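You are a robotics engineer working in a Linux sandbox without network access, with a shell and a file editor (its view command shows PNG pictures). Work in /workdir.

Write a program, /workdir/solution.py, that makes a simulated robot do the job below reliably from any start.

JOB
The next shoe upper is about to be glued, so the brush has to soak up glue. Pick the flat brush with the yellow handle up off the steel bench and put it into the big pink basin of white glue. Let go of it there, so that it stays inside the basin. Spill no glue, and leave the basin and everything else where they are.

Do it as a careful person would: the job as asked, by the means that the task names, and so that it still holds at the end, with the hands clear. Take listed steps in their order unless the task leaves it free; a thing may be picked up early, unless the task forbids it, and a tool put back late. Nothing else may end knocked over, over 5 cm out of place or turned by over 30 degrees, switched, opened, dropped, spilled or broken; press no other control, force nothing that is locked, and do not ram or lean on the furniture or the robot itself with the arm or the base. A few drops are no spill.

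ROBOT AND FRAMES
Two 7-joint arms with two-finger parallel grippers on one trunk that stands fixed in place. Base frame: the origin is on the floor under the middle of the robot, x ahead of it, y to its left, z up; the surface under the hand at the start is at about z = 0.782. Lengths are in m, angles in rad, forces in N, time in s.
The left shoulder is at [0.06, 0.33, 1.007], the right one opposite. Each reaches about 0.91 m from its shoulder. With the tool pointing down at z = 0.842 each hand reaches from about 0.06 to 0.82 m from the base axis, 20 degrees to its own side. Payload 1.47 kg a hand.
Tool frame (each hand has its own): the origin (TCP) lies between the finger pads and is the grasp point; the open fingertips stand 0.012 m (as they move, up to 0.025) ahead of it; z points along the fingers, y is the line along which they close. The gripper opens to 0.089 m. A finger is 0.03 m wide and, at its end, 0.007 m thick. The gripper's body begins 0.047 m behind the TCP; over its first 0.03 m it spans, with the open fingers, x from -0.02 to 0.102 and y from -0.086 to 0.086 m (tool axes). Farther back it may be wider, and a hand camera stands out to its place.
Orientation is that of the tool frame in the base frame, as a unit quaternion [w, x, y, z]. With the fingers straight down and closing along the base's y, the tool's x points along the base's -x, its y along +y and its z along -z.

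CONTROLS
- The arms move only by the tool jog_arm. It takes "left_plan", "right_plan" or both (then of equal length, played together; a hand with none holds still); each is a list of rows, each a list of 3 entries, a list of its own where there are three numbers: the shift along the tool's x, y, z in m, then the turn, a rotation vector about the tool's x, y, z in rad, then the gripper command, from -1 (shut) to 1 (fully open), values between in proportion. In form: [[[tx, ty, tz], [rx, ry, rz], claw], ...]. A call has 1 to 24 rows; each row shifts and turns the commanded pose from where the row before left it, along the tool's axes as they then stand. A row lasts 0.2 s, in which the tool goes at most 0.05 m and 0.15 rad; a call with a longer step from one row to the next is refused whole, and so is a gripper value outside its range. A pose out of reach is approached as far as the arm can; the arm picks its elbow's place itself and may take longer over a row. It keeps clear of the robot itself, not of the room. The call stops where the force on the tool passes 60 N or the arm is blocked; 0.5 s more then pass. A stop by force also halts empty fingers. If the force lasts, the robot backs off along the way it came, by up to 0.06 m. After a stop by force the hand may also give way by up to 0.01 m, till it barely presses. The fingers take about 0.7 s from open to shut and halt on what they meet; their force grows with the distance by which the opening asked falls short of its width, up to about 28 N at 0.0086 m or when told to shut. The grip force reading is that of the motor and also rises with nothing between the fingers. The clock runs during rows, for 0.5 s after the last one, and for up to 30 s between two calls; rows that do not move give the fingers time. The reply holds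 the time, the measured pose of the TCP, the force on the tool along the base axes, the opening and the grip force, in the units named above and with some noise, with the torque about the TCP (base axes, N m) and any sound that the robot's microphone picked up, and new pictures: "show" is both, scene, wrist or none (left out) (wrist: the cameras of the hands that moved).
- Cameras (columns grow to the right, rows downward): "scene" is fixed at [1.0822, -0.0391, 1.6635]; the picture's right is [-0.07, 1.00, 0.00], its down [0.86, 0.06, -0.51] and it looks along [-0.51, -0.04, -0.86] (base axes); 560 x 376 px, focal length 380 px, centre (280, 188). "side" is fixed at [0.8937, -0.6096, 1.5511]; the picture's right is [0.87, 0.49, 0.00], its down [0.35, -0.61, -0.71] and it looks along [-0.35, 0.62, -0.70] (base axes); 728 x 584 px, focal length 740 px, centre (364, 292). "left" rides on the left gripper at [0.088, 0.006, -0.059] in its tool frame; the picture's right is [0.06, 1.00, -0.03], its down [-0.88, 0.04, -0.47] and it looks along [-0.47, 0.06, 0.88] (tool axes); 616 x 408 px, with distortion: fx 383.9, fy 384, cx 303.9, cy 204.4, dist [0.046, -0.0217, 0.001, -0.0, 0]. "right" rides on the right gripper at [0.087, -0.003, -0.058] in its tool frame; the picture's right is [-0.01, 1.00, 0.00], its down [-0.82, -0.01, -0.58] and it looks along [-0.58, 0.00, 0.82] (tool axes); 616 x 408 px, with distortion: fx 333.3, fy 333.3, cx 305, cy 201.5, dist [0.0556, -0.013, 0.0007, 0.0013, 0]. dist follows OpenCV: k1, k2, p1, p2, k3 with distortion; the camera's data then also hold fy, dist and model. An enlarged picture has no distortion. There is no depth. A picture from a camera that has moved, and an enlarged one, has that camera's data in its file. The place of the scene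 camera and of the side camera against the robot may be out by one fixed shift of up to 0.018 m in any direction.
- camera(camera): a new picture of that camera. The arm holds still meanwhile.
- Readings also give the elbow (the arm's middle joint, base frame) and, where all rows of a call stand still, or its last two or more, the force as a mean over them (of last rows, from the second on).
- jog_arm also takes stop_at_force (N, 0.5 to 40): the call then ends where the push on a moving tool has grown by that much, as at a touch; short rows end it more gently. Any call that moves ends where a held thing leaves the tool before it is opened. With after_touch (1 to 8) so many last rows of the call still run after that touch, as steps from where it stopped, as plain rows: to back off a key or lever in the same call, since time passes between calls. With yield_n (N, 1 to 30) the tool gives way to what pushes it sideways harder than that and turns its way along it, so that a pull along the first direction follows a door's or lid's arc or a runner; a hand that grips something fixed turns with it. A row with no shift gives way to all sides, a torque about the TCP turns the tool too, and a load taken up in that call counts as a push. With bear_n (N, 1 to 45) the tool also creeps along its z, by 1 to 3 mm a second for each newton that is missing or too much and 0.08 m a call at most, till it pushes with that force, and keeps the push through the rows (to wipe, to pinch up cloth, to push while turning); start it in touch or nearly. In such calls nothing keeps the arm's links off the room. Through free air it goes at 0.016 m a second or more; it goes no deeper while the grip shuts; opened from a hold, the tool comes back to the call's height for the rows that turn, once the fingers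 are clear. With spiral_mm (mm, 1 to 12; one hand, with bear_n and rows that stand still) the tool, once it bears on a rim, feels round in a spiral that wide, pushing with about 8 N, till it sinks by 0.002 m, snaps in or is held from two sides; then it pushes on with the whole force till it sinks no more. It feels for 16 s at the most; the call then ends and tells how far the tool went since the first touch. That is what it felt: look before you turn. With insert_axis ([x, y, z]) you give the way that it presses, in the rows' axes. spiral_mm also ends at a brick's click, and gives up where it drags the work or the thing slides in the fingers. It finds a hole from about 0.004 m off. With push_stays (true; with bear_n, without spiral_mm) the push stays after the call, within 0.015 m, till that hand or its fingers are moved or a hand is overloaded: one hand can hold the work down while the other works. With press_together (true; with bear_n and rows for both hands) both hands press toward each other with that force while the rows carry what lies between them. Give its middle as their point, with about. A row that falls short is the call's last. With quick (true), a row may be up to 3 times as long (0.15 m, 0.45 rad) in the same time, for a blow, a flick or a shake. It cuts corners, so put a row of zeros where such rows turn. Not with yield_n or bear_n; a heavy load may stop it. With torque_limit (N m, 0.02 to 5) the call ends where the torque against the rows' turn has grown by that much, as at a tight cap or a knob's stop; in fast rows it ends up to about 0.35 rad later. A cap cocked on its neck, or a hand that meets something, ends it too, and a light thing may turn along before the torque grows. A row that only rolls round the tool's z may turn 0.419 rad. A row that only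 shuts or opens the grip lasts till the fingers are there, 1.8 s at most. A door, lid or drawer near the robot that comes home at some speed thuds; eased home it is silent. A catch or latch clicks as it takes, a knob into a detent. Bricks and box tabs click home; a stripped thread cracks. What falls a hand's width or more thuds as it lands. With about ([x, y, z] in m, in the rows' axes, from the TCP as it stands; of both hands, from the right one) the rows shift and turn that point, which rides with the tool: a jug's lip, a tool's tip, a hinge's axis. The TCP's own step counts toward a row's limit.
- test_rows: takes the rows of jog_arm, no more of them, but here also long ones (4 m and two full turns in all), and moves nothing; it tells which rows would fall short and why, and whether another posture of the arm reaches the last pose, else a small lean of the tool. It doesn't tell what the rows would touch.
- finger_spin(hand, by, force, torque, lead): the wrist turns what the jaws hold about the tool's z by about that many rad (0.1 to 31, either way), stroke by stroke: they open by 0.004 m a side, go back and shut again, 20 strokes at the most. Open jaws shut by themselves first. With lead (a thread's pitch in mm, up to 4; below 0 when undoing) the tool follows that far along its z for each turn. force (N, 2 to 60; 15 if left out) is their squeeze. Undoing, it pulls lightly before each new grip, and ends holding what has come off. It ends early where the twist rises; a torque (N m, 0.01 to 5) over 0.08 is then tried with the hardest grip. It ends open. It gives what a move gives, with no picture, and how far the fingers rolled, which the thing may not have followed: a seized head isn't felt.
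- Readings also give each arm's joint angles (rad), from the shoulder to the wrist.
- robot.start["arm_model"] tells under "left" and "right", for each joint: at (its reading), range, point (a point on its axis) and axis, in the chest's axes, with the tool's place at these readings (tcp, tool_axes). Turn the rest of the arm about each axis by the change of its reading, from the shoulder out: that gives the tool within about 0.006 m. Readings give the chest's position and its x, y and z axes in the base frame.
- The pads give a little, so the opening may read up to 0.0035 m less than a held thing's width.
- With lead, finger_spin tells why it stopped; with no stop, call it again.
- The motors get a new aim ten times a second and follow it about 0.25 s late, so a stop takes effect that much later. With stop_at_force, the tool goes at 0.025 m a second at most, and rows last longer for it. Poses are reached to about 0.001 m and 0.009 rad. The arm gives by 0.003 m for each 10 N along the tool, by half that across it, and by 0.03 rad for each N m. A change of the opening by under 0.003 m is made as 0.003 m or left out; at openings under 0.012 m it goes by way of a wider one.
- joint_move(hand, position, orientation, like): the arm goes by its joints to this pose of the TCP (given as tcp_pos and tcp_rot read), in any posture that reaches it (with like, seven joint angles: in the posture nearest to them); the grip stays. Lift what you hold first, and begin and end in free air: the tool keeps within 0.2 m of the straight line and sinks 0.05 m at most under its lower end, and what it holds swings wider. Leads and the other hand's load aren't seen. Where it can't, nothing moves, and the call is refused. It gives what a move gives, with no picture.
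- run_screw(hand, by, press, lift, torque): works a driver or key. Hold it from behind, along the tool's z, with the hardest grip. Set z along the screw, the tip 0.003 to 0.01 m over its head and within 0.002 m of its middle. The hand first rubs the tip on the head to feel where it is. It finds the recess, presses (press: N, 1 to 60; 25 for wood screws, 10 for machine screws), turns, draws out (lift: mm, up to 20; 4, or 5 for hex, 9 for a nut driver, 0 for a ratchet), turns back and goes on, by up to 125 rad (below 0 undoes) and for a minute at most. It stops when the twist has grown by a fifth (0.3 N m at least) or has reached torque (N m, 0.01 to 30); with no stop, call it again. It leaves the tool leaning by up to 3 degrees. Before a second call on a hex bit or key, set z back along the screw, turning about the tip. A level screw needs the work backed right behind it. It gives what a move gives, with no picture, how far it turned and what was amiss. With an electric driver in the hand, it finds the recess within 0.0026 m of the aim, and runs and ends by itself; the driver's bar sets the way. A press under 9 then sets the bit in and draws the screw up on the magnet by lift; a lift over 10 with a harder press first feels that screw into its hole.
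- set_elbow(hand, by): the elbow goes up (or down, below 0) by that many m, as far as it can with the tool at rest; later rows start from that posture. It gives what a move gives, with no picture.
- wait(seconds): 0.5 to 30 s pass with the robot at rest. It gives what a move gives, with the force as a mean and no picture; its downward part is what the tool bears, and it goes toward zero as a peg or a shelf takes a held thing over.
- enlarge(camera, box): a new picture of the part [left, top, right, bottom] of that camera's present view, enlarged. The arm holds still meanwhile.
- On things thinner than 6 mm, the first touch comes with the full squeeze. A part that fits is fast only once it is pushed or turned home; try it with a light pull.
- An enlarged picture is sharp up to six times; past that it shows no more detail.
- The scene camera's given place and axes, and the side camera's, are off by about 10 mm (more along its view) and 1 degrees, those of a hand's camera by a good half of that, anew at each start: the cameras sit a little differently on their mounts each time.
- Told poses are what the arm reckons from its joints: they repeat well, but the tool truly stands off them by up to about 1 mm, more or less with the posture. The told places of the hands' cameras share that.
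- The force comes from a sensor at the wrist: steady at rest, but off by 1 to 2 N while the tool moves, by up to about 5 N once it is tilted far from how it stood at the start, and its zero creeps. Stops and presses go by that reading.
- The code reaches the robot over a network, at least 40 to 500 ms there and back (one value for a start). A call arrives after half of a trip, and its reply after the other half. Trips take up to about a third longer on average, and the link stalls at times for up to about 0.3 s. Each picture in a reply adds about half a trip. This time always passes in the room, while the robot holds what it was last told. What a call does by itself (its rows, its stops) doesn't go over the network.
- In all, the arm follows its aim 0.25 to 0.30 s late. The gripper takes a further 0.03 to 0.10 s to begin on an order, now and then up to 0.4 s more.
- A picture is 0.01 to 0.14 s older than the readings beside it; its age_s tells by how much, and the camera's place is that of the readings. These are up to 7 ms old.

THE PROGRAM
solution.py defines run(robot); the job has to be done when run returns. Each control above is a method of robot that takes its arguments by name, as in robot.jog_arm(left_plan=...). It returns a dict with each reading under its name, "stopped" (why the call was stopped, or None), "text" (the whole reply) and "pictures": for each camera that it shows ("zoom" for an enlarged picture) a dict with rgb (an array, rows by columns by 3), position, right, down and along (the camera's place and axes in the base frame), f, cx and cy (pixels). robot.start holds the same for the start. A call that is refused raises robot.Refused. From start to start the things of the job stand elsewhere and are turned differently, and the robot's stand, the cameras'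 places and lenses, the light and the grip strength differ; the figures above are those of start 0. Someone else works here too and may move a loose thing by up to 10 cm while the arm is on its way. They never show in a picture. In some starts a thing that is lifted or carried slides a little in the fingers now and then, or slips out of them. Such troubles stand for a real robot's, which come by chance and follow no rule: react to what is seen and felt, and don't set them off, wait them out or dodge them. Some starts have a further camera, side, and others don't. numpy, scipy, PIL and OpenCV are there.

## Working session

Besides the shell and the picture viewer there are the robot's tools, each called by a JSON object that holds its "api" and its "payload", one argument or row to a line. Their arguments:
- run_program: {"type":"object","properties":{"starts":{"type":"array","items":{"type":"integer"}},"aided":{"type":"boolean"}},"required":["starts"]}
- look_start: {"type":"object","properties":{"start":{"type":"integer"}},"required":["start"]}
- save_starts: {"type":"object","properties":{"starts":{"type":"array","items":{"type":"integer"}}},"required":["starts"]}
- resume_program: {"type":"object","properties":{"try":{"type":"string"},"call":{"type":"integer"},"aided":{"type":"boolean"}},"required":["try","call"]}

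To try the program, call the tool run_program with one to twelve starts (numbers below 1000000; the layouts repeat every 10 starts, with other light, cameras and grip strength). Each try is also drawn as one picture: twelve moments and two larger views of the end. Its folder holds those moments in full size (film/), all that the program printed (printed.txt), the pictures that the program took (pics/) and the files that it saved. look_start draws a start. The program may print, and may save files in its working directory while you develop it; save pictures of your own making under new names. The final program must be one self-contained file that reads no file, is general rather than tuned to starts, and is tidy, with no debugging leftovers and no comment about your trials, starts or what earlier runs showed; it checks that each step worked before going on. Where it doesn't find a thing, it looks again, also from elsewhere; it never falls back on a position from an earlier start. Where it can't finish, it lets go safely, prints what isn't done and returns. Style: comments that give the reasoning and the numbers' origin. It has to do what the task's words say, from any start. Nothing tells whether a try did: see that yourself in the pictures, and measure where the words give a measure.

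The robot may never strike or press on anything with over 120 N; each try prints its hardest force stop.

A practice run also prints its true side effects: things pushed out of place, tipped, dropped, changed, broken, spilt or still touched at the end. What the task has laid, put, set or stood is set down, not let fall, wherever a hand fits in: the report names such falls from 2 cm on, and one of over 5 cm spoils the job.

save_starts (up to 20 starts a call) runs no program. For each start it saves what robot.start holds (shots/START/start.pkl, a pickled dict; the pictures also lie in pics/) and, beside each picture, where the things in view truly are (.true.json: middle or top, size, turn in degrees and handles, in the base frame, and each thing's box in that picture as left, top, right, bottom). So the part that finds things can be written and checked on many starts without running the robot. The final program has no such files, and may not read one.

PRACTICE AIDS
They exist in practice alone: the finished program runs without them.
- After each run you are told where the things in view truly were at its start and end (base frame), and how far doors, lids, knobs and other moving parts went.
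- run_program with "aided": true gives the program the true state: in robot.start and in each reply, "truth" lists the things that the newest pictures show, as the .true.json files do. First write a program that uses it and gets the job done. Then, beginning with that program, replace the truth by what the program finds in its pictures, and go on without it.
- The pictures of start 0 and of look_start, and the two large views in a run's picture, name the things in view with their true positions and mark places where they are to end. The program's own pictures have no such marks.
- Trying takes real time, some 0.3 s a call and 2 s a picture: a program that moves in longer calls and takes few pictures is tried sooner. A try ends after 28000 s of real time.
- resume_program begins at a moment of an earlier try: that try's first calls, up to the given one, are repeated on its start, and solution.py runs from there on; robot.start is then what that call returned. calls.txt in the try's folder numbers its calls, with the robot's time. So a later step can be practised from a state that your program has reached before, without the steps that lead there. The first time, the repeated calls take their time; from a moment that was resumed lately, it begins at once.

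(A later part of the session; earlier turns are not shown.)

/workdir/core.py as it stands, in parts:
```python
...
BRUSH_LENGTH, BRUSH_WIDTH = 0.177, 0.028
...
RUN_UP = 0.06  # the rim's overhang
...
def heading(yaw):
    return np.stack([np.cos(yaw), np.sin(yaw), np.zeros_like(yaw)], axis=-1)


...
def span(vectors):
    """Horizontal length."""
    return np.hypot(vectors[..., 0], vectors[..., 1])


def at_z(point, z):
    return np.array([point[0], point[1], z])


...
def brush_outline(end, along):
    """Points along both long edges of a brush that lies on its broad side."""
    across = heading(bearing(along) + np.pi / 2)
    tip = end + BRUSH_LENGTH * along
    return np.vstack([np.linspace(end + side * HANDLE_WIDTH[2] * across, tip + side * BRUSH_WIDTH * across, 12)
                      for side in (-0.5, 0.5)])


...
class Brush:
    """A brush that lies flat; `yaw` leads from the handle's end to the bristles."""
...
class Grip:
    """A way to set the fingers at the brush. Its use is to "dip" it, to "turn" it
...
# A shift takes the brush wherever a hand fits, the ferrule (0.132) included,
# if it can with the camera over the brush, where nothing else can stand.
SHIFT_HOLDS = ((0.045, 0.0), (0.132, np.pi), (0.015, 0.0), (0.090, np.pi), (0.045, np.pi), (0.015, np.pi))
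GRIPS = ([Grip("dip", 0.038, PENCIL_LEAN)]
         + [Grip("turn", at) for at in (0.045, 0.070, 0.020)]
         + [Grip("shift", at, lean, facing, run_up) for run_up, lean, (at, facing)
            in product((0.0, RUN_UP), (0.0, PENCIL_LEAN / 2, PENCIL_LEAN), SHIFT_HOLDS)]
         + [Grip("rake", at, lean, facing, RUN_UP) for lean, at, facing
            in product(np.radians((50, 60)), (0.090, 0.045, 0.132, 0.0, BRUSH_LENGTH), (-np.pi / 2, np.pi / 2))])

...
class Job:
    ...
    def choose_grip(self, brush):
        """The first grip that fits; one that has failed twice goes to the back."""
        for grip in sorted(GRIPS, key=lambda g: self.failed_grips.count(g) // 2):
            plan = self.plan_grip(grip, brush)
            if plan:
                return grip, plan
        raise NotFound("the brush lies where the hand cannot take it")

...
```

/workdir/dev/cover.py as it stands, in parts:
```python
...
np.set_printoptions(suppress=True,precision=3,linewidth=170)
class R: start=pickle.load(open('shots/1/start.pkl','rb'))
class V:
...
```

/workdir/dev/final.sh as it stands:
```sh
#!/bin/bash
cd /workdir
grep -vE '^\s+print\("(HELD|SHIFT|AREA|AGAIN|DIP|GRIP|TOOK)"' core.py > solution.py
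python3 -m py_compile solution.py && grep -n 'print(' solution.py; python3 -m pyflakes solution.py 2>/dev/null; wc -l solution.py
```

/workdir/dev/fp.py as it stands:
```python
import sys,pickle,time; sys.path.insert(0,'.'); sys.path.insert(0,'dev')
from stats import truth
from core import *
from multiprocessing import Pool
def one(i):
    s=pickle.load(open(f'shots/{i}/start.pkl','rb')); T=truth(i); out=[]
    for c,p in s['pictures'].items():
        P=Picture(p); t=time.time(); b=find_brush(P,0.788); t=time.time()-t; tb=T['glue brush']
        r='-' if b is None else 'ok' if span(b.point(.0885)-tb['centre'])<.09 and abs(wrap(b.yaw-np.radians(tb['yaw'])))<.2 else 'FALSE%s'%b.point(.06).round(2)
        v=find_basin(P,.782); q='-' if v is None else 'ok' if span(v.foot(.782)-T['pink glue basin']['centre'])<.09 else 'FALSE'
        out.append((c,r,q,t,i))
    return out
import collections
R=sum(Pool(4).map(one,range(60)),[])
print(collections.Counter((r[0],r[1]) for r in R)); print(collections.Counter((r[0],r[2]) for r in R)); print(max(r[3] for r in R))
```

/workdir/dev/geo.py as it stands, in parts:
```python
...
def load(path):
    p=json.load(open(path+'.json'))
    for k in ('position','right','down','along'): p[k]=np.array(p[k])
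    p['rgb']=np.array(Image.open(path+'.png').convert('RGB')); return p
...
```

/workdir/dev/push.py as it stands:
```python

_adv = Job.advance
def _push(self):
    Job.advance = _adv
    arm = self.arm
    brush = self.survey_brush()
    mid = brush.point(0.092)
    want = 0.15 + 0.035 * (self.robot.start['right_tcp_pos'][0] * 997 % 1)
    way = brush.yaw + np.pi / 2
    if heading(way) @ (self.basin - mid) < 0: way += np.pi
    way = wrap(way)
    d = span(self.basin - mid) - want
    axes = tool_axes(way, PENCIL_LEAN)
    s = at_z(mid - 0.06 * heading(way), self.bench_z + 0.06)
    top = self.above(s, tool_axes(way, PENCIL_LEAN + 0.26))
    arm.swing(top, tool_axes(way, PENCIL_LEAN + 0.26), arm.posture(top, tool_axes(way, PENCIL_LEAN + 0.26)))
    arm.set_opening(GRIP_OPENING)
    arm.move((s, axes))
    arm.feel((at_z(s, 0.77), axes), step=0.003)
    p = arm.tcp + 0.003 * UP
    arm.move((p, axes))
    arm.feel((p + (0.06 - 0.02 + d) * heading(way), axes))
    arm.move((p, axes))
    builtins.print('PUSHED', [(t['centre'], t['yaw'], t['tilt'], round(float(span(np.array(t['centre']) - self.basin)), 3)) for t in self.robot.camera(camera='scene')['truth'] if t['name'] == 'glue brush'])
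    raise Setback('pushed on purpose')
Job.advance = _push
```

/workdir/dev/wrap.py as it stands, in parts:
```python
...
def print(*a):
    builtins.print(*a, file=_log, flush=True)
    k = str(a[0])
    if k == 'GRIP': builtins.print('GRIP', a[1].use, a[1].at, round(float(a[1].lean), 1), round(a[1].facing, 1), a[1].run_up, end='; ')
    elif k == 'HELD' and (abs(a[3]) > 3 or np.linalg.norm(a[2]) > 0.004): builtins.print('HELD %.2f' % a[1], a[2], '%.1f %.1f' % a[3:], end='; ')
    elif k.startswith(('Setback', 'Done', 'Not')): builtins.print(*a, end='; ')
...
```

```bash
cd /workdir && cat > dev/cover2.py <<'EOF'
import sys,pickle,time,collections; sys.path.insert(0,'.')
import numpy as np, core
from core import *
from multiprocessing import Pool
class R: start=pickle.load(open('shots/1/start.pkl','rb'))
class V:
    glue_level=0.048
    def __init__(s,c): s.c=c
    def foot(s,z): return at_z(s.c,z)
j=Job(R)
if len(sys.argv)>1:
    e=float(sys.argv[1])
    core.GRIPS=[g for g in core.GRIPS if g.use!='rake']+[Grip("rake", at, lean, facing, RUN_UP) for lean, at, facing in product(np.radians(eval(sys.argv[2])), (0.090, 0.045, 0.132, -e, BRUSH_LENGTH+e), (-np.pi / 2, np.pi / 2))]
def f(a):
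    d,off,rel=a
    j.basin_view=V((.87,.005))
    c=j.basin-d*heading(j.aim+np.radians(off)); yaw=j.aim+np.radians(off+rel)
    b=Brush(at_z(c,0.788)-0.0885*heading(yaw),yaw)
    if span(brush_outline(b.end,heading(yaw))-j.basin).min()<0.088: return 'x'
    try: g,_=j.choose_grip(b)
    except Setback: return '.'
    return g.use[0]
rels=range(45,136,10)
with Pool(8) as p:
  for d in (.11,.12,.13,.14,.145,.15,.16,.17):
    print('%.3f'%d,'  '.join(''.join(p.map(f,[(d,off,r*s) for r in rels])) for off in(-30,-13,0,15,30) for s in (1,-1)))
EOF
nproc; export OMP_NUM_THREADS=1; python3 dev/cover2.py; echo; python3 dev/cover2.py 0.012 "(50,60)"; echo; python3 dev/cover2.py 0.018 "(50,60)"
```

```text
2
0.110 xxx.....xx  xxx.....xx  xxx.....xx  xxx.....xx  xxx.....xx  xxx.....xx  xxx.....xx  xxx.....xx  xxx.....xx  xxx.....xx
0.120 xxs.....rx  xx.......x  xxs.....rx  xx......rx  xxs.....rx  xxs.....rx  xx......rx  xxs.....rx  xx.......x  xxs.....rx
0.130 xsss...rrx  xrr.....sx  xsss...rsx  xsr....rsx  xss....rsx  xss....rsx  xsr....rsx  xsss...rsx  xrr.....sx  xsss...rrx
0.140 xsss..rrrr  xrrr..rsss  xsss..rrss  xsrr..rsss  xsss..rsss  xsss..rsss  xsrr..rsss  xsss..rrss  xrrr..rsss  xsss..rrrr
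0.145 ssss..rrrr  rrrr..rsss  ssss..rrss  ssrr..rsss  ssss..rsss  ssss..rsss  ssrr..rsss  ssss..rrss  rrrr..rsss  ssss..rrrr
0.150 dssssrrrrr  rrrrrrrsss  sssssrrrss  ssrrrrrsss  ssssrrrsss  ssssrrrsss  ssrrrrrsss  dssssrrrss  rrrrrrrsss  dssssrrrrr
0.160 ddsssrrrrr  rrrrrrssss  sssssrrrss  ssrrrrssss  ssssrrssss  ssssrrssss  ssrrrrssss  dssssrrrss  rrrrrrssss  ddsssrrrrr
0.170 ddsssrrrrr  rrrrrrssss  sssssrrsss  sssrrrssss  ssssrrssss  ssssrrssss  sssrrrssss  dssssrrrss  rrrrrrssss  ddsssrrrrr

0.110 xxx.....xx  xxx.....xx  xxx.....xx  xxx.....xx  xxx.....xx  xxx.....xx  xxx.....xx  xxx.....xx  xxx.....xx  xxx.....xx
0.120 xxs....rrx  xxr......x  xxs....rrx  xxr....rrx  xxs....rrx  xxs....rrx  xxr....rrx  xxs....rrx  xxr......x  xxs....rrx
0.130 xsss..rrrx  xrrr..r.sx  xsss..rrsx  xsrr..rrsx  xssr..rrsx  xssr..rrsx  xsrr..rrsx  xsss..rrsx  xrrr..r.sx  xsss..rrrx
0.140 xsssr.rrrr  xrrr.rrsss  xsssrrrrss  xsrrrrrsss  xsssrrrsss  xsssrrrsss  xsrrrrrsss  xsssrrrrss  xrrr.rrsss  xsssr.rrrr
0.145 ssssrrrrrr  rrrrrrrsss  ssssrrrrss  ssrrrrrsss  ssssrrrsss  ssssrrrsss  ssrrrrrsss  ssssrrrrss  rrrrrrrsss  ssssrrrrrr
0.150 dssssrrrrr  rrrrrrrsss  sssssrrrss  ssrrrrrsss  ssssrrrsss  ssssrrrsss  ssrrrrrsss  dssssrrrss  rrrrrrrsss  dssssrrrrr
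0.160 ddsssrrrrr  rrrrrrssss  sssssrrrss  ssrrrrssss  ssssrrssss  ssssrrssss  ssrrrrssss  dssssrrrss  rrrrrrssss  ddsssrrrrr
0.170 ddsssrrrrr  rrrrrrssss  sssssrrsss  sssrrrssss  ssssrrssss  ssssrrssss  sssrrrssss  dssssrrrss  rrrrrrssss  ddsssrrrrr

0.110 xxx....rxx  xxx.....xx  xxx....rxx  xxx....rxx  xxx....rxx  xxx....rxx  xxx....rxx  xxx....rxx  xxx.....xx  xxx....rxx
0.120 xxsr...rrx  xxr...r..x  xxsr..rrrx  xxrr..rrrx  xxsr..rrrx  xxsr..rrrx  xxrr..rrrx  xxsr..rrrx  xxr...r..x  xxsr...rrx
0.130 xsss..rrrx  xrrr..r.sx  xsss..rrsx  xsrr..rrsx  xssr..rrsx  xssr..rrsx  xsrr..rrsx  xsss..rrsx  xrrr..r.sx  xsss..rrrx
0.140 xsssrrrrrr  xrrrrrrsss  xsssrrrrss  xsrrrrrsss  xsssrrrsss  xsssrrrsss  xsrrrrrsss  xsssrrrrss  xrrrrrrsss  xsssrrrrrr
0.145 ssssrrrrrr  rrrrrrrsss  ssssrrrrss  ssrrrrrsss  ssssrrrsss  ssssrrrsss  ssrrrrrsss  ssssrrrrss  rrrrrrrsss  ssssrrrrrr
0.150 dssssrrrrr  rrrrrrrsss  sssssrrrss  ssrrrrrsss  ssssrrrsss  ssssrrrsss  ssrrrrrsss  dssssrrrss  rrrrrrrsss  dssssrrrrr
0.160 ddsssrrrrr  rrrrrrssss  sssssrrrss  ssrrrrssss  ssssrrssss  ssssrrssss  ssrrrrssss  dssssrrrss  rrrrrrssss  ddsssrrrrr
0.170 ddsssrrrrr  rrrrrrssss  sssssrrsss  sssrrrssss  ssssrrssss  ssssrrssss  sssrrrssss  dssssrrrss  rrrrrrssss  ddsssrrrrr
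```

```bash
cd /workdir && python3 - <<'EOF'
s=open('core.py').read()
def rep(a,b):
    global s
    assert s.count(a)==1,(a,s.count(a))
    s=s.replace(a,b)
rep('''# if it can with the camera over the brush, where nothing else can stand.
SHIFT_HOLDS = ((0.045, 0.0), (0.132, np.pi), (0.015, 0.0), (0.090, np.pi), (0.045, np.pi), (0.015, np.pi))
''','''# if it can with the camera over the brush, where nothing else can stand.
# A rake pulls at its middle or, short of room, with one finger at an end.
SHIFT_HOLDS = ((0.045, 0.0), (0.132, np.pi), (0.015, 0.0), (0.090, np.pi), (0.045, np.pi), (0.015, np.pi))
RAKE_PLACES = (0.090, 0.045, 0.132, 0.0, BRUSH_LENGTH, -0.018, BRUSH_LENGTH + 0.018)
''')
rep('''in product(np.radians((50, 60)), (0.090, 0.045, 0.132, 0.0, BRUSH_LENGTH), (-np.pi / 2, np.pi / 2))])''','''in product(np.radians((50, 60)), RAKE_PLACES, (-np.pi / 2, np.pi / 2))])''')
open('core.py','w').write(s)
EOF
sed -i 's/want = 0.15 + 0.035/want = 0.145 + 0.012/' dev/push.py
cat > dev/noside.py <<'EOF'

_init = Job.__init__
def _noside(self, robot):
    _init(self, robot); self.fixed_cameras = ['scene']
Job.__init__ = _noside
EOF
cat core.py dev/wrap.py dev/push.py dev/noside.py > solution.py
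n=0; for d in runs/*/ shots/*/; do ls $d/pics 2>/dev/null | grep -q side.png || { echo -n "$d "; n=$((n+1)); }; done; echo $n without side
```

```text
runs/008_start1/ runs/009_start1/ 2 without side
```

{"api": "run_program", "payload": {
  "starts": [217,219,212,227,229,222,237,239,216,218],
  "aided": true
}}

```text
start 217: the program ran to its end; ended at 199 s after 112 calls; force stops 0; side effects: none; picture: runs/016_start217/film.png
truly, at the start (base frame, m): glue brush middle [0.633, -0.046, 0.79], turned 106.0 degrees; pink glue basin middle [0.87, 0.005, 0.841], turned -83.0 degrees; open upper on the side table middle [0.471, 0.357, 0.804]
truly, at the end (base frame, m): glue brush middle [0.861, 0.0, 0.833], turned 41.0 degrees; pink glue basin middle [0.87, 0.005, 0.841], turned -83.0 degrees; open upper on the side table middle [0.471, 0.357, 0.804]; upper on the side table middle [0.559, 0.641, 0.827]; upper on the side table middle [0.409, 0.75, 0.829]
PUSHED [([0.729, -0.019, 0.79], 102.0, 0, 0.145)]
Setback: pushed on purpose; GRIP rake 0.19499999999999998 1.0 -1.6 0.06; GRIP shift 0.132 0.9 3.1 0.0; GRIP turn 0.045 0.0 0.0 0.0; GRIP dip 0.038 0.9 0.0 0.0; Done: the brush lies in the basin's glue.;

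start 219: the program ran to its end; ended at 121 s after 75 calls; force stops 0; side effects: none; picture: runs/016_start219/film.png
truly, at the start (base frame, m): glue brush middle [0.599, 0.044, 0.794], turned -64.0 degrees; pink glue basin middle [0.827, -0.012, 0.846], turned -89.0 degrees; open upper on the side table middle [0.461, 0.373, 0.809]
truly, at the end (base frame, m): glue brush middle [0.815, 0.0, 0.838], turned 13.0 degrees; pink glue basin middle [0.827, -0.012, 0.846], turned -89.0 degrees; open upper on the side table middle [0.461, 0.373, 0.809]
PUSHED [([0.523, 0.048, 0.794], -63.0, 0, 0.307)]
Setback: pushed on purpose; GRIP turn 0.045 0.0 0.0 0.0; GRIP dip 0.038 0.9 0.0 0.0; Done: the brush lies in the basin's glue.;

start 212: the program ran to its end; ended at 168 s after 95 calls; force stops 0; side effects: none; picture: runs/016_start212/film.png
truly, at the start (base frame, m): glue brush middle [0.652, -0.27, 0.789], turned -78.0 degrees; pink glue basin middle [0.861, -0.127, 0.84], turned -93.0 degrees; open upper on the side table middle [0.526, 0.285, 0.803]
truly, at the end (base frame, m): glue brush middle [0.87, -0.127, 0.832], turned 16.0 degrees; pink glue basin middle [0.861, -0.127, 0.84], turned -93.0 degrees; upper on the side table middle [0.66, 0.551, 0.826]; upper on the side table middle [0.53, 0.684, 0.828]; open upper on the side table middle [0.526, 0.285, 0.803]
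PUSHED [([0.748, -0.313, 0.789], -120.0, 0, 0.217)]
Setback: pushed on purpose; GRIP shift 0.132 0.4 3.1 0.0; GRIP turn 0.045 0.0 0.0 0.0; GRIP dip 0.038 0.9 0.0 0.0; HELD 0.97 [ 0.0035  0.0009 -0.0025] 4.5 -0.8; Done: the brush lies in the basin's glue.;

start 227: the program ran to its end; ended at 204 s after 94 calls; force stops 0; side effects: none; picture: runs/016_start227/film.png
truly, at the start (base frame, m): glue brush middle [0.633, -0.046, 0.79], turned 106.0 degrees; pink glue basin middle [0.87, 0.005, 0.841], turned -83.0 degrees
truly, at the end (base frame, m): glue brush middle [0.86, 0.003, 0.833], turned 28.0 degrees; pink glue basin middle [0.87, 0.005, 0.841], turned -83.0 degrees; open upper on the side table middle [0.471, 0.357, 0.804]
PUSHED [([0.65, 0.063, 0.79], 147.0, 0, 0.229)]
Setback: pushed on purpose; GRIP shift 0.132 0.4 3.1 0.0; GRIP turn 0.045 0.0 0.0 0.0; GRIP dip 0.038 0.9 0.0 0.0; Done: the brush lies in the basin's glue.;

start 229: the program ran to its end; ended at 197 s after 90 calls; force stops 0; side effects: none; picture: runs/016_start229/film.png
truly, at the start (base frame, m): glue brush middle [0.599, 0.044, 0.794], turned -64.0 degrees; pink glue basin middle [0.827, -0.012, 0.846], turned -89.0 degrees
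truly, at the end (base frame, m): glue brush middle [0.818, -0.016, 0.838], turned 16.0 degrees; pink glue basin middle [0.827, -0.012, 0.846], turned -89.0 degrees; open upper on the side table middle [0.461, 0.373, 0.809]
PUSHED [([0.674, 0.092, 0.794], -61.0, 0, 0.185)]
Setback: pushed on purpose; GRIP rake 0.045 0.9 1.6 0.06; GRIP turn 0.02 0.0 0.0 0.0; GRIP dip 0.038 0.9 0.0 0.0; Done: the brush lies in the basin's glue.;

start 222: the program ran to its end; ended at 232 s after 127 calls; force stops 0; side effects: none; picture: runs/016_start222/film.png
truly, at the start (base frame, m): glue brush middle [0.652, -0.27, 0.789], turned -78.0 degrees; pink glue basin middle [0.861, -0.127, 0.84], turned -93.0 degrees; open upper on the side table middle [0.526, 0.285, 0.803]
truly, at the end (base frame, m): glue brush middle [0.855, -0.111, 0.832], turned -3.0 degrees; pink glue basin middle [0.861, -0.127, 0.84], turned -93.0 degrees; upper on the side table middle [0.53, 0.684, 0.828]; open upper on the side table middle [0.526, 0.285, 0.803]; upper on the side table middle [0.66, 0.551, 0.826]
PUSHED [([0.76, -0.228, 0.789], -70.0, 0, 0.142)]
Setback: pushed on purpose; GRIP rake 0.177 0.9 1.6 0.06; GRIP shift 0.132 0.9 3.1 0.0; Setback: the brush slipped out of the fingers; GRIP shift 0.132 0.4 3.1 0.0; Setback: the brush slipped out of the fingers; GRIP turn 0.045 0.0 0.0 0.0; GRIP dip 0.038 0.9 0.0 0.0; HELD 1.00 [ 0.0037  0.0002 -0.0025] 2.3 0.1; Done: the brush lies in the basin's glue.;

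start 237: the program ran to its end; ended at 253 s after 130 calls; force stops 0; side effects: none; picture: runs/016_start237/film.png
truly, at the start (base frame, m): glue brush middle [0.633, -0.046, 0.79], turned 106.0 degrees; pink glue basin middle [0.87, 0.005, 0.841], turned -83.0 degrees
truly, at the end (base frame, m): glue brush middle [0.861, 0.001, 0.833], turned 25.0 degrees; pink glue basin middle [0.87, 0.005, 0.841], turned -83.0 degrees; open upper on the side table middle [0.471, 0.357, 0.804]; upper on the side table middle [0.559, 0.641, 0.827]
PUSHED [([0.722, -0.02, 0.79], 105.0, 0, 0.147)]
Setback: pushed on purpose; GRIP rake 0.177 0.9 -1.6 0.06; GRIP shift 0.132 0.9 3.1 0.0; GRIP turn 0.045 0.0 0.0 0.0; Setback: the brush slipped out of the fingers; GRIP turn 0.045 0.0 0.0 0.0; GRIP dip 0.038 0.9 0.0 0.0; Done: the brush lies in the basin's glue.;

start 239: the program ran to its end; ended at 167 s after 91 calls; force stops 0; side effects: none; picture: runs/016_start239/film.png
truly, at the start (base frame, m): glue brush middle [0.599, 0.044, 0.794], turned -64.0 degrees; pink glue basin middle [0.827, -0.012, 0.846], turned -89.0 degrees; open upper on the side table middle [0.461, 0.373, 0.809]
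truly, at the end (base frame, m): glue brush middle [0.816, -0.006, 0.838], turned 15.0 degrees; pink glue basin middle [0.827, -0.012, 0.846], turned -89.0 degrees; open upper on the side table middle [0.461, 0.373, 0.809]
PUSHED [([0.679, 0.102, 0.794], -46.0, 0, 0.19)]
Setback: pushed on purpose; GRIP rake 0.045 0.9 1.6 0.06; GRIP turn 0.02 0.0 0.0 0.0; GRIP dip 0.038 0.9 0.0 0.0; Done: the brush lies in the basin's glue.;

start 216: the program ran to its end; ended at 188 s after 111 calls; force stops 0; side effects: none; picture: runs/016_start216/film.png
truly, at the start (base frame, m): glue brush middle [0.63, -0.196, 0.781], turned 102.0 degrees; pink glue basin middle [0.856, -0.056, 0.832], turned -90.0 degrees; open upper on the side table middle [0.498, 0.337, 0.795]
truly, at the end (base frame, m): glue brush middle [0.858, -0.055, 0.825], turned 19.0 degrees; pink glue basin middle [0.856, -0.056, 0.832], turned -90.0 degrees; open upper on the side table middle [0.498, 0.337, 0.795]; upper on the side table middle [0.617, 0.61, 0.819]; upper on the side table middle [0.479, 0.735, 0.82]
PUSHED [([0.751, -0.17, 0.781], 98.0, 0, 0.158)]
Setback: pushed on purpose; GRIP rake 0.0 0.9 -1.6 0.06; GRIP shift 0.015 0.0 3.1 0.0; GRIP turn 0.045 0.0 0.0 0.0; GRIP dip 0.038 0.9 0.0 0.0; HELD 0.99 [ 0.0052 -0.0009 -0.004 ] 5.3 0.9; HELD 0.97 [ 0.0037 -0.0002  0.0005] 3.8 1.2; Done: the brush lies in the basin's glue.;

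start 218: the program ran to its end; ended at 129 s after 75 calls; force stops 0; side effects: none; picture: runs/016_start218/film.png
truly, at the start (base frame, m): glue brush middle [0.549, 0.021, 0.784], turned -80.0 degrees; pink glue basin middle [0.896, 0.004, 0.836], turned -84.0 degrees
truly, at the end (base frame, m): glue brush middle [0.893, -0.01, 0.828], turned 25.0 degrees; pink glue basin middle [0.896, 0.004, 0.836], turned -84.0 degrees; open upper on the side table middle [0.498, 0.356, 0.799]
PUSHED [([0.479, -0.024, 0.784], -82.0, 0, 0.408)]
Setback: pushed on purpose; GRIP turn 0.045 0.0 0.0 0.0; GRIP dip 0.038 0.9 0.0 0.0; Done: the brush lies in the basin's glue.;
```

View /workdir/runs/016_start222/film.png

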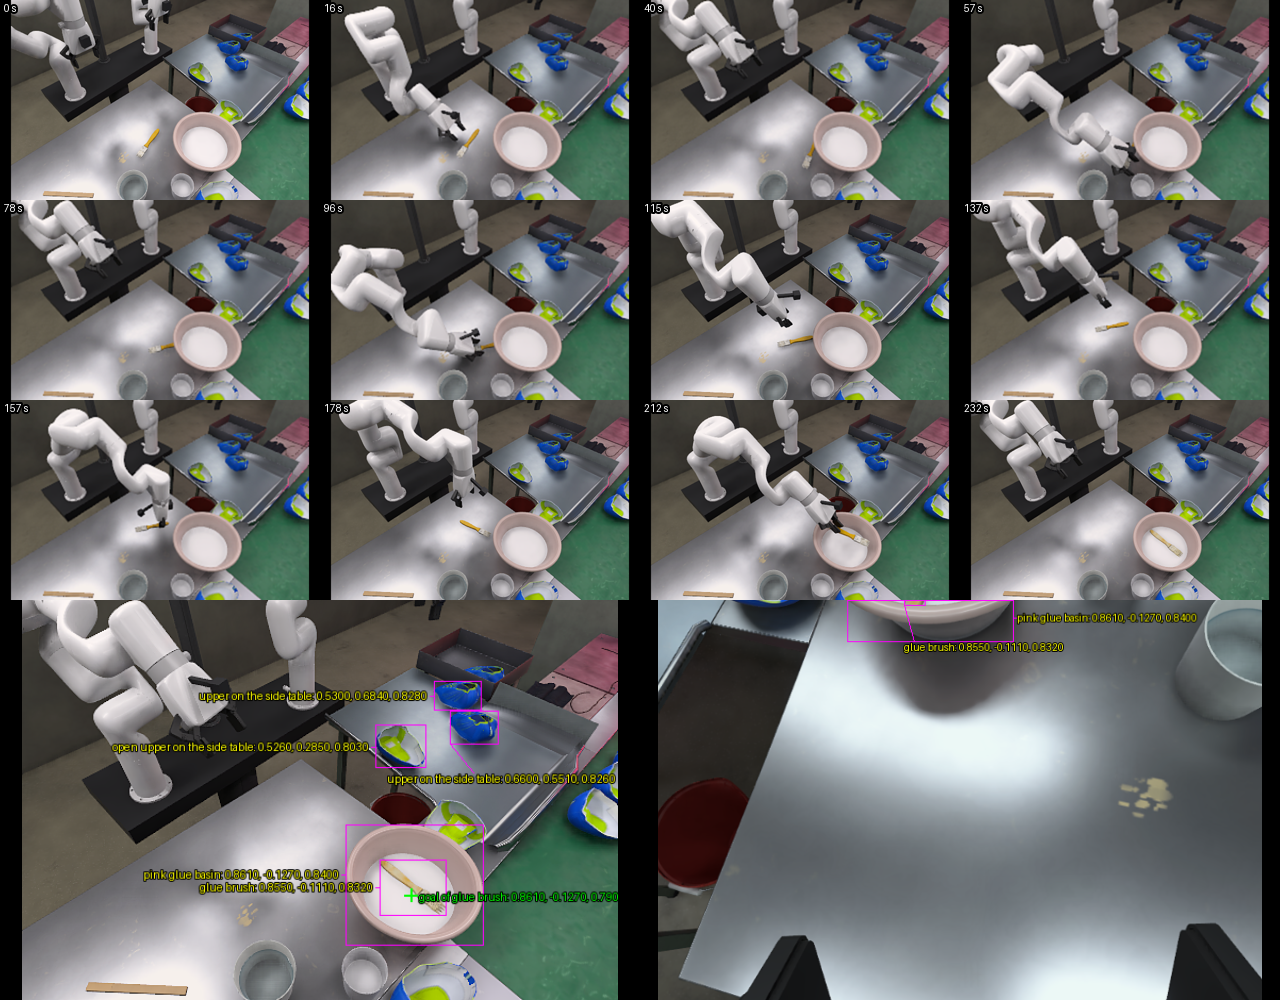

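```bash
cd /workdir && dev/final.sh && OMP_NUM_THREADS=1 timeout 550 python3 dev/fp.py 2>&1 | tail -15 | cut -c1-250
```

```text
959:                print("Done: the brush lies in the basin's glue.")
965:            print("Setback:", trouble)
971:    print(f"Not done: the brush was not seen in the basin ({trouble}).")
971 solution.py
Counter({('right', 'ok'): 59, ('left', 'ok'): 57, ('scene', 'ok'): 55, ('side', 'ok'): 51, ('side', '-'): 9, ('scene', '-'): 5, ('left', '-'): 3, ('right', '-'): 1})
Counter({('scene', 'ok'): 60, ('side', 'ok'): 59, ('left', '-'): 49, ('right', '-'): 46, ('right', 'ok'): 14, ('left', 'ok'): 11, ('side', '-'): 1})
1.7636311054229736
```

{"api": "run_program", "payload": {
  "starts": [300,301,302,303,304,305,306,307,308,309]
}}

```text
start 300: the program ran to its end; ended at 126 s after 65 calls; force stops 0; side effects: none; picture: runs/017_start300/film.png
truly, at the start (base frame, m): glue brush middle [0.506, -0.178, 0.787], turned 139.0 degrees; pink glue basin middle [0.832, -0.035, 0.839], turned -89.0 degrees; open upper on the side table middle [0.468, 0.352, 0.802]
truly, at the end (base frame, m): glue brush middle [0.823, -0.039, 0.831], turned 18.0 degrees; pink glue basin middle [0.832, -0.035, 0.839], turned -89.0 degrees; upper on the side table middle [0.583, 0.627, 0.825]; open upper on the side table middle [0.468, 0.352, 0.802]; upper on the side table middle [0.443, 0.75, 0.827]
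Done: the brush lies in the basin's glue.

start 301: the program ran to its end; ended at 63 s after 43 calls; force stops 0; side effects: none; picture: runs/017_start301/film.png
truly, at the start (base frame, m): glue brush middle [0.541, -0.003, 0.78], turned 23.0 degrees; pink glue basin middle [0.887, -0.073, 0.831], turned -91.0 degrees
truly, at the end (base frame, m): glue brush middle [0.884, -0.087, 0.824], turned 26.0 degrees; pink glue basin middle [0.887, -0.073, 0.831], turned -91.0 degrees; open upper on the side table middle [0.539, 0.329, 0.795]
Done: the brush lies in the basin's glue.

start 302: the program ran to its end; ended at 96 s after 65 calls; force stops 0; side effects: none; picture: runs/017_start302/film.png
truly, at the start (base frame, m): glue brush middle [0.652, -0.27, 0.789], turned -78.0 degrees; pink glue basin middle [0.861, -0.127, 0.84], turned -93.0 degrees
truly, at the end (base frame, m): glue brush middle [0.857, -0.139, 0.832], turned 23.0 degrees; pink glue basin middle [0.861, -0.127, 0.84], turned -93.0 degrees
Done: the brush lies in the basin's glue.

start 303: the program ran to its end; ended at 100 s after 65 calls; force stops 0; side effects: none; picture: runs/017_start303/film.png
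truly, at the start (base frame, m): glue brush middle [0.557, -0.215, 0.78], turned 138.0 degrees; pink glue basin middle [0.842, -0.127, 0.832], turned -92.0 degrees; open upper on the side table middle [0.501, 0.28, 0.795]
truly, at the end (base frame, m): glue brush middle [0.834, -0.113, 0.824], turned -1.0 degrees; pink glue basin middle [0.842, -0.127, 0.832], turned -92.0 degrees; open upper on the side table middle [0.501, 0.28, 0.795]
Done: the brush lies in the basin's glue.

start 304: the program ran to its end; ended at 93 s after 65 calls; force stops 0; side effects: none; picture: runs/017_start304/film.png
truly, at the start (base frame, m): glue brush middle [0.605, -0.329, 0.788], turned 28.0 degrees; pink glue basin middle [0.81, -0.106, 0.84], turned -92.0 degrees
truly, at the end (base frame, m): glue brush middle [0.821, -0.118, 0.832], turned 20.0 degrees; pink glue basin middle [0.81, -0.106, 0.84], turned -92.0 degrees; open upper on the side table middle [0.467, 0.3, 0.803]; upper on the side table middle [0.596, 0.569, 0.826]; upper on the side table middle [0.463, 0.698, 0.828]
Done: the brush lies in the basin's glue.

start 305: the program ran to its end; ended at 103 s after 65 calls; force stops 0; side effects: none; picture: runs/017_start305/film.png
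truly, at the start (base frame, m): glue brush middle [0.531, -0.153, 0.794], turned 169.0 degrees; pink glue basin middle [0.841, -0.087, 0.846], turned -90.0 degrees; open upper on the side table middle [0.484, 0.307, 0.809]
truly, at the end (base frame, m): glue brush middle [0.84, -0.081, 0.838], turned 18.0 degrees; pink glue basin middle [0.841, -0.087, 0.846], turned -90.0 degrees; upper on the side table middle [0.604, 0.58, 0.832]; open upper on the side table middle [0.484, 0.307, 0.809]; upper on the side table middle [0.467, 0.705, 0.834]
Done: the brush lies in the basin's glue.

start 306: the program ran to its end; ended at 162 s after 107 calls; force stops 0; side effects: none; picture: runs/017_start306/film.png
truly, at the start (base frame, m): glue brush middle [0.63, -0.196, 0.781], turned 102.0 degrees; pink glue basin middle [0.856, -0.056, 0.832], turned -90.0 degrees
truly, at the end (base frame, m): glue brush middle [0.847, -0.059, 0.825], turned 9.0 degrees; pink glue basin middle [0.856, -0.056, 0.832], turned -90.0 degrees; open upper on the side table middle [0.498, 0.337, 0.795]; upper on the side table middle [0.617, 0.61, 0.819]
Setback: the brush slipped out of the fingers
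Setback: the brush slipped out of the fingers
Done: the brush lies in the basin's glue.

start 307: the program ran to its end; ended at 115 s after 65 calls; force stops 0; side effects: none; picture: runs/017_start307/film.png
truly, at the start (base frame, m): glue brush middle [0.633, -0.046, 0.79], turned 106.0 degrees; pink glue basin middle [0.87, 0.005, 0.841], turned -83.0 degrees
truly, at the end (base frame, m): glue brush middle [0.867, -0.008, 0.833], turned 25.0 degrees; pink glue basin middle [0.87, 0.005, 0.841], turned -83.0 degrees; open upper on the side table middle [0.471, 0.357, 0.804]; upper on the side table middle [0.559, 0.641, 0.827]
Done: the brush lies in the basin's glue.

start 308: the program ran to its end; ended at 130 s after 89 calls; force stops 0; side effects: none; picture: runs/017_start308/film.png
truly, at the start (base frame, m): glue brush middle [0.549, 0.021, 0.784], turned -80.0 degrees; pink glue basin middle [0.896, 0.004, 0.836], turned -84.0 degrees; open upper on the side table middle [0.498, 0.356, 0.799]
truly, at the end (base frame, m): glue brush middle [0.887, 0.002, 0.828], turned 25.0 degrees; pink glue basin middle [0.896, 0.004, 0.836], turned -84.0 degrees; open upper on the side table middle [0.498, 0.356, 0.799]; upper on the side table middle [0.587, 0.641, 0.822]
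Setback: the brush slipped out of the fingers
Done: the brush lies in the basin's glue.

start 309: the program ran to its end; ended at 128 s after 81 calls; force stops 0; side effects: none; picture: runs/017_start309/film.png
truly, at the start (base frame, m): glue brush middle [0.599, 0.044, 0.794], turned -64.0 degrees; pink glue basin middle [0.827, -0.012, 0.846], turned -89.0 degrees; open upper on the side table middle [0.461, 0.373, 0.809]
truly, at the end (base frame, m): glue brush middle [0.817, -0.014, 0.838], turned 20.0 degrees; pink glue basin middle [0.827, -0.012, 0.846], turned -89.0 degrees; open upper on the side table middle [0.461, 0.373, 0.809]; upper on the side table middle [0.574, 0.649, 0.832]
Setback: the brush is no longer where it lay
Done: the brush lies in the basin's glue.
```

{"api": "run_program", "payload": {
  "starts": [41230,7781,90412,5553,66204,123455,8816,340097,27318,999119]
}}

```text
start 41230: the program ran to its end; ended at 221 s after 120 calls; force stops 0; side effects: none; picture: runs/018_start41230/film.png
truly, at the start (base frame, m): glue brush middle [0.506, -0.178, 0.787], turned 139.0 degrees; pink glue basin middle [0.832, -0.035, 0.839], turned -89.0 degrees
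truly, at the end (base frame, m): glue brush middle [0.839, -0.029, 0.831], turned 20.0 degrees; pink glue basin middle [0.832, -0.035, 0.839], turned -89.0 degrees; open upper on the side table middle [0.468, 0.352, 0.802]
Setback: the brush is no longer where it lay
Setback: the brush slipped out of the fingers
Setback: the brush slipped out of the fingers
Done: the brush lies in the basin's glue.

start 7781: the program ran to its end; ended at 163 s after 109 calls; force stops 0; side effects: none; picture: runs/018_start7781/film.png
truly, at the start (base frame, m): glue brush middle [0.541, -0.003, 0.78], turned 23.0 degrees; pink glue basin middle [0.887, -0.073, 0.831], turned -91.0 degrees; open upper on the side table middle [0.539, 0.329, 0.795]
truly, at the end (base frame, m): glue brush middle [0.89, -0.091, 0.824], turned 30.0 degrees; pink glue basin middle [0.887, -0.073, 0.831], turned -91.0 degrees; open upper on the side table middle [0.539, 0.329, 0.795]; upper on the side table middle [0.664, 0.599, 0.818]; upper on the side table middle [0.53, 0.727, 0.819]
Setback: the brush slipped out of the fingers
Setback: the brush slipped out of the fingers
Done: the brush lies in the basin's glue.

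start 90412: the program ran to its end; ended at 139 s after 85 calls; force stops 0; side effects: none; picture: runs/018_start90412/film.png
truly, at the start (base frame, m): glue brush middle [0.652, -0.27, 0.789], turned -78.0 degrees; pink glue basin middle [0.861, -0.127, 0.84], turned -93.0 degrees
truly, at the end (base frame, m): glue brush middle [0.867, -0.145, 0.832], turned 26.0 degrees; pink glue basin middle [0.861, -0.127, 0.84], turned -93.0 degrees; upper on the side table middle [0.66, 0.551, 0.826]; upper on the side table middle [0.53, 0.684, 0.828]; open upper on the side table middle [0.526, 0.285, 0.803]
Setback: the brush slipped out of the fingers
Done: the brush lies in the basin's glue.

start 5553: the program ran to its end; ended at 129 s after 80 calls; force stops 0; side effects: none; picture: runs/018_start5553/film.png
truly, at the start (base frame, m): glue brush middle [0.557, -0.215, 0.78], turned 138.0 degrees; pink glue basin middle [0.842, -0.127, 0.832], turned -92.0 degrees; open upper on the side table middle [0.501, 0.28, 0.795]
truly, at the end (base frame, m): glue brush middle [0.839, -0.124, 0.824], turned 13.0 degrees; pink glue basin middle [0.842, -0.127, 0.832], turned -92.0 degrees; upper on the side table middle [0.631, 0.548, 0.818]; upper on the side table middle [0.499, 0.679, 0.82]; open upper on the side table middle [0.501, 0.28, 0.795]
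Setback: the brush is no longer where it lay
Done: the brush lies in the basin's glue.

start 66204: the program ran to its end; ended at 106 s after 63 calls; force stops 0; side effects: none; picture: runs/018_start66204/film.png
truly, at the start (base frame, m): glue brush middle [0.605, -0.329, 0.788], turned 28.0 degrees; pink glue basin middle [0.81, -0.106, 0.84], turned -92.0 degrees; open upper on the side table middle [0.467, 0.3, 0.803]
truly, at the end (base frame, m): glue brush middle [0.808, -0.122, 0.832], turned 25.0 degrees; pink glue basin middle [0.81, -0.106, 0.84], turned -92.0 degrees; upper on the side table middle [0.596, 0.569, 0.826]; open upper on the side table middle [0.467, 0.3, 0.803]; upper on the side table middle [0.463, 0.698, 0.828]
Setback: the brush slipped out of the fingers
Done: the brush lies in the basin's glue.

start 123455: the program ran to its end; ended at 129 s after 85 calls; force stops 0; side effects: none; picture: runs/018_start123455/film.png
truly, at the start (base frame, m): glue brush middle [0.531, -0.153, 0.794], turned 169.0 degrees; pink glue basin middle [0.841, -0.087, 0.846], turned -90.0 degrees
truly, at the end (base frame, m): glue brush middle [0.839, -0.088, 0.838], turned 18.0 degrees; pink glue basin middle [0.841, -0.087, 0.846], turned -90.0 degrees; upper on the side table middle [0.604, 0.58, 0.832]; open upper on the side table middle [0.484, 0.307, 0.809]; upper on the side table middle [0.467, 0.705, 0.834]
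Setback: the brush slipped out of the fingers
Done: the brush lies in the basin's glue.

start 8816: the program ran to its end; ended at 138 s after 80 calls; force stops 0; side effects: none; picture: runs/018_start8816/film.png
truly, at the start (base frame, m): glue brush middle [0.63, -0.196, 0.781], turned 102.0 degrees; pink glue basin middle [0.856, -0.056, 0.832], turned -90.0 degrees; open upper on the side table middle [0.498, 0.337, 0.795]
truly, at the end (base frame, m): glue brush middle [0.847, -0.058, 0.825], turned -2.0 degrees; pink glue basin middle [0.856, -0.056, 0.832], turned -90.0 degrees; open upper on the side table middle [0.498, 0.337, 0.795]; upper on the side table middle [0.617, 0.61, 0.819]; upper on the side table middle [0.479, 0.735, 0.82]
Setback: the brush is no longer where it lay
Done: the brush lies in the basin's glue.

start 340097: the program ran to its end; ended at 160 s after 80 calls; force stops 0; side effects: none; picture: runs/018_start340097/film.png
truly, at the start (base frame, m): glue brush middle [0.633, -0.046, 0.79], turned 106.0 degrees; pink glue basin middle [0.87, 0.005, 0.841], turned -83.0 degrees; open upper on the side table middle [0.471, 0.357, 0.804]
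truly, at the end (base frame, m): glue brush middle [0.861, 0.002, 0.833], turned 23.0 degrees; pink glue basin middle [0.87, 0.005, 0.841], turned -83.0 degrees; open upper on the side table middle [0.471, 0.357, 0.804]; upper on the side table middle [0.559, 0.641, 0.827]; upper on the side table middle [0.409, 0.75, 0.829]
Setback: the brush is no longer where it lay
Done: the brush lies in the basin's glue.

start 27318: the program ran to its end; ended at 113 s after 66 calls; force stops 0; side effects: none; picture: runs/018_start27318/film.png
truly, at the start (base frame, m): glue brush middle [0.549, 0.021, 0.784], turned -80.0 degrees; pink glue basin middle [0.896, 0.004, 0.836], turned -84.0 degrees; open upper on the side table middle [0.498, 0.356, 0.799]
truly, at the end (base frame, m): glue brush middle [0.887, 0.016, 0.828], turned 3.0 degrees; pink glue basin middle [0.896, 0.004, 0.836], turned -84.0 degrees; open upper on the side table middle [0.498, 0.356, 0.799]
Done: the brush lies in the basin's glue.

start 999119: the program ran to its end; ended at 123 s after 81 calls; force stops 0; side effects: none; picture: runs/018_start999119/film.png
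truly, at the start (base frame, m): glue brush middle [0.599, 0.044, 0.794], turned -64.0 degrees; pink glue basin middle [0.827, -0.012, 0.846], turned -89.0 degrees
truly, at the end (base frame, m): glue brush middle [0.823, -0.014, 0.838], turned 18.0 degrees; pink glue basin middle [0.827, -0.012, 0.846], turned -89.0 degrees; open upper on the side table middle [0.461, 0.373, 0.809]
Setback: the brush is no longer where it lay
Done: the brush lies in the basin's glue.
```

```bash
cd /workdir && ls runs/018_start66204/film | tr '\n' ' '; python3 - <<'EOF'
import glob,re
from PIL import Image, ImageDraw
ds=sorted(glob.glob('runs/017_*')+glob.glob('runs/018_*'))
W,H=320,215
M=Image.new('RGB',(W*5,H*4))
for i,d in enumerate(ds):
    im=Image.open(d+'/film.png').crop((970,400,1270,600)).resize((W,H))
    ImageDraw.Draw(im).text((120,2),d.split('start')[1],fill=(255,255,0))
    M.paste(im,(i%5*W,i//5*H))
M.save('/tmp/ends.png')
print()
for d in ds:
    p=open(d+'/printed.txt').read()
    if 'slipped' in p:
        seq=''.join({'jog_arm':'j','joint_move':'M','camera':'c','test_rows':'T','wait':'W'}[l.split()[-1]] for l in open(d+'/calls.txt') if l.strip())
        print(d,p.count('slipped'),seq.replace('ccMcMc',' |'))
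print(sum('no longer' in open(d+'/printed.txt').read() for d in ds))
EOF
```

```text
00_0s.png 01_9s.png 02_17s.png 03_33s.png 04_42s.png 05_52s.png 06_59s.png 07_75s.png 08_82s.png 09_88s.png 10_99s.png 11_106s.png 
runs/017_start306 2 jM |Mjccjjcjjjjjjj |Mjccjjcjjjjjjjjj |Mjccjjcjjjcjcjjj |MjccjjcjjjcjcjjcccTjcccjjWjjj |
runs/017_start308 1 jM |Mjccjjcjjjjjjjjjj |Mjccjjcjjjcjcjjjj |MjccjjcjjjcjcjjcccTjcccjjWjjj |
runs/018_start123455 1 jM |Mjccjjcjjjjjjj |Mjccjjcjjjjjjjjj |MjccjjcjjjcjcjjcccTjcccjjWjjj |
runs/018_start41230 2 jM |Mjccjjcjj |Mjccjjcjjjjjjj |Mjccjjcjjjjjjj |Mjccjjcjjjjjjjjj |MjccjjcjjjcjcjjcccTjcccjjWjjj |
runs/018_start66204 1 jM |Mjccjjcjjjjjjj |MjccjjcjjjcjcjjcccTjcccjjWjjj |
runs/018_start7781 2 jM |Mjccjjcjjjcjcjjj |Mjccjjcjjjcjcjjj |Mjccjjcjjjjjjjjj |MjccjjcjjjcjcjjcccTjcccjjWjjj |
runs/018_start90412 1 jM |Mjccjjcjjjjjjj |Mjccjjcjjjjjjjjj |MjccjjcjjjcjcjjcccTjcccjjWjjj |
6
```

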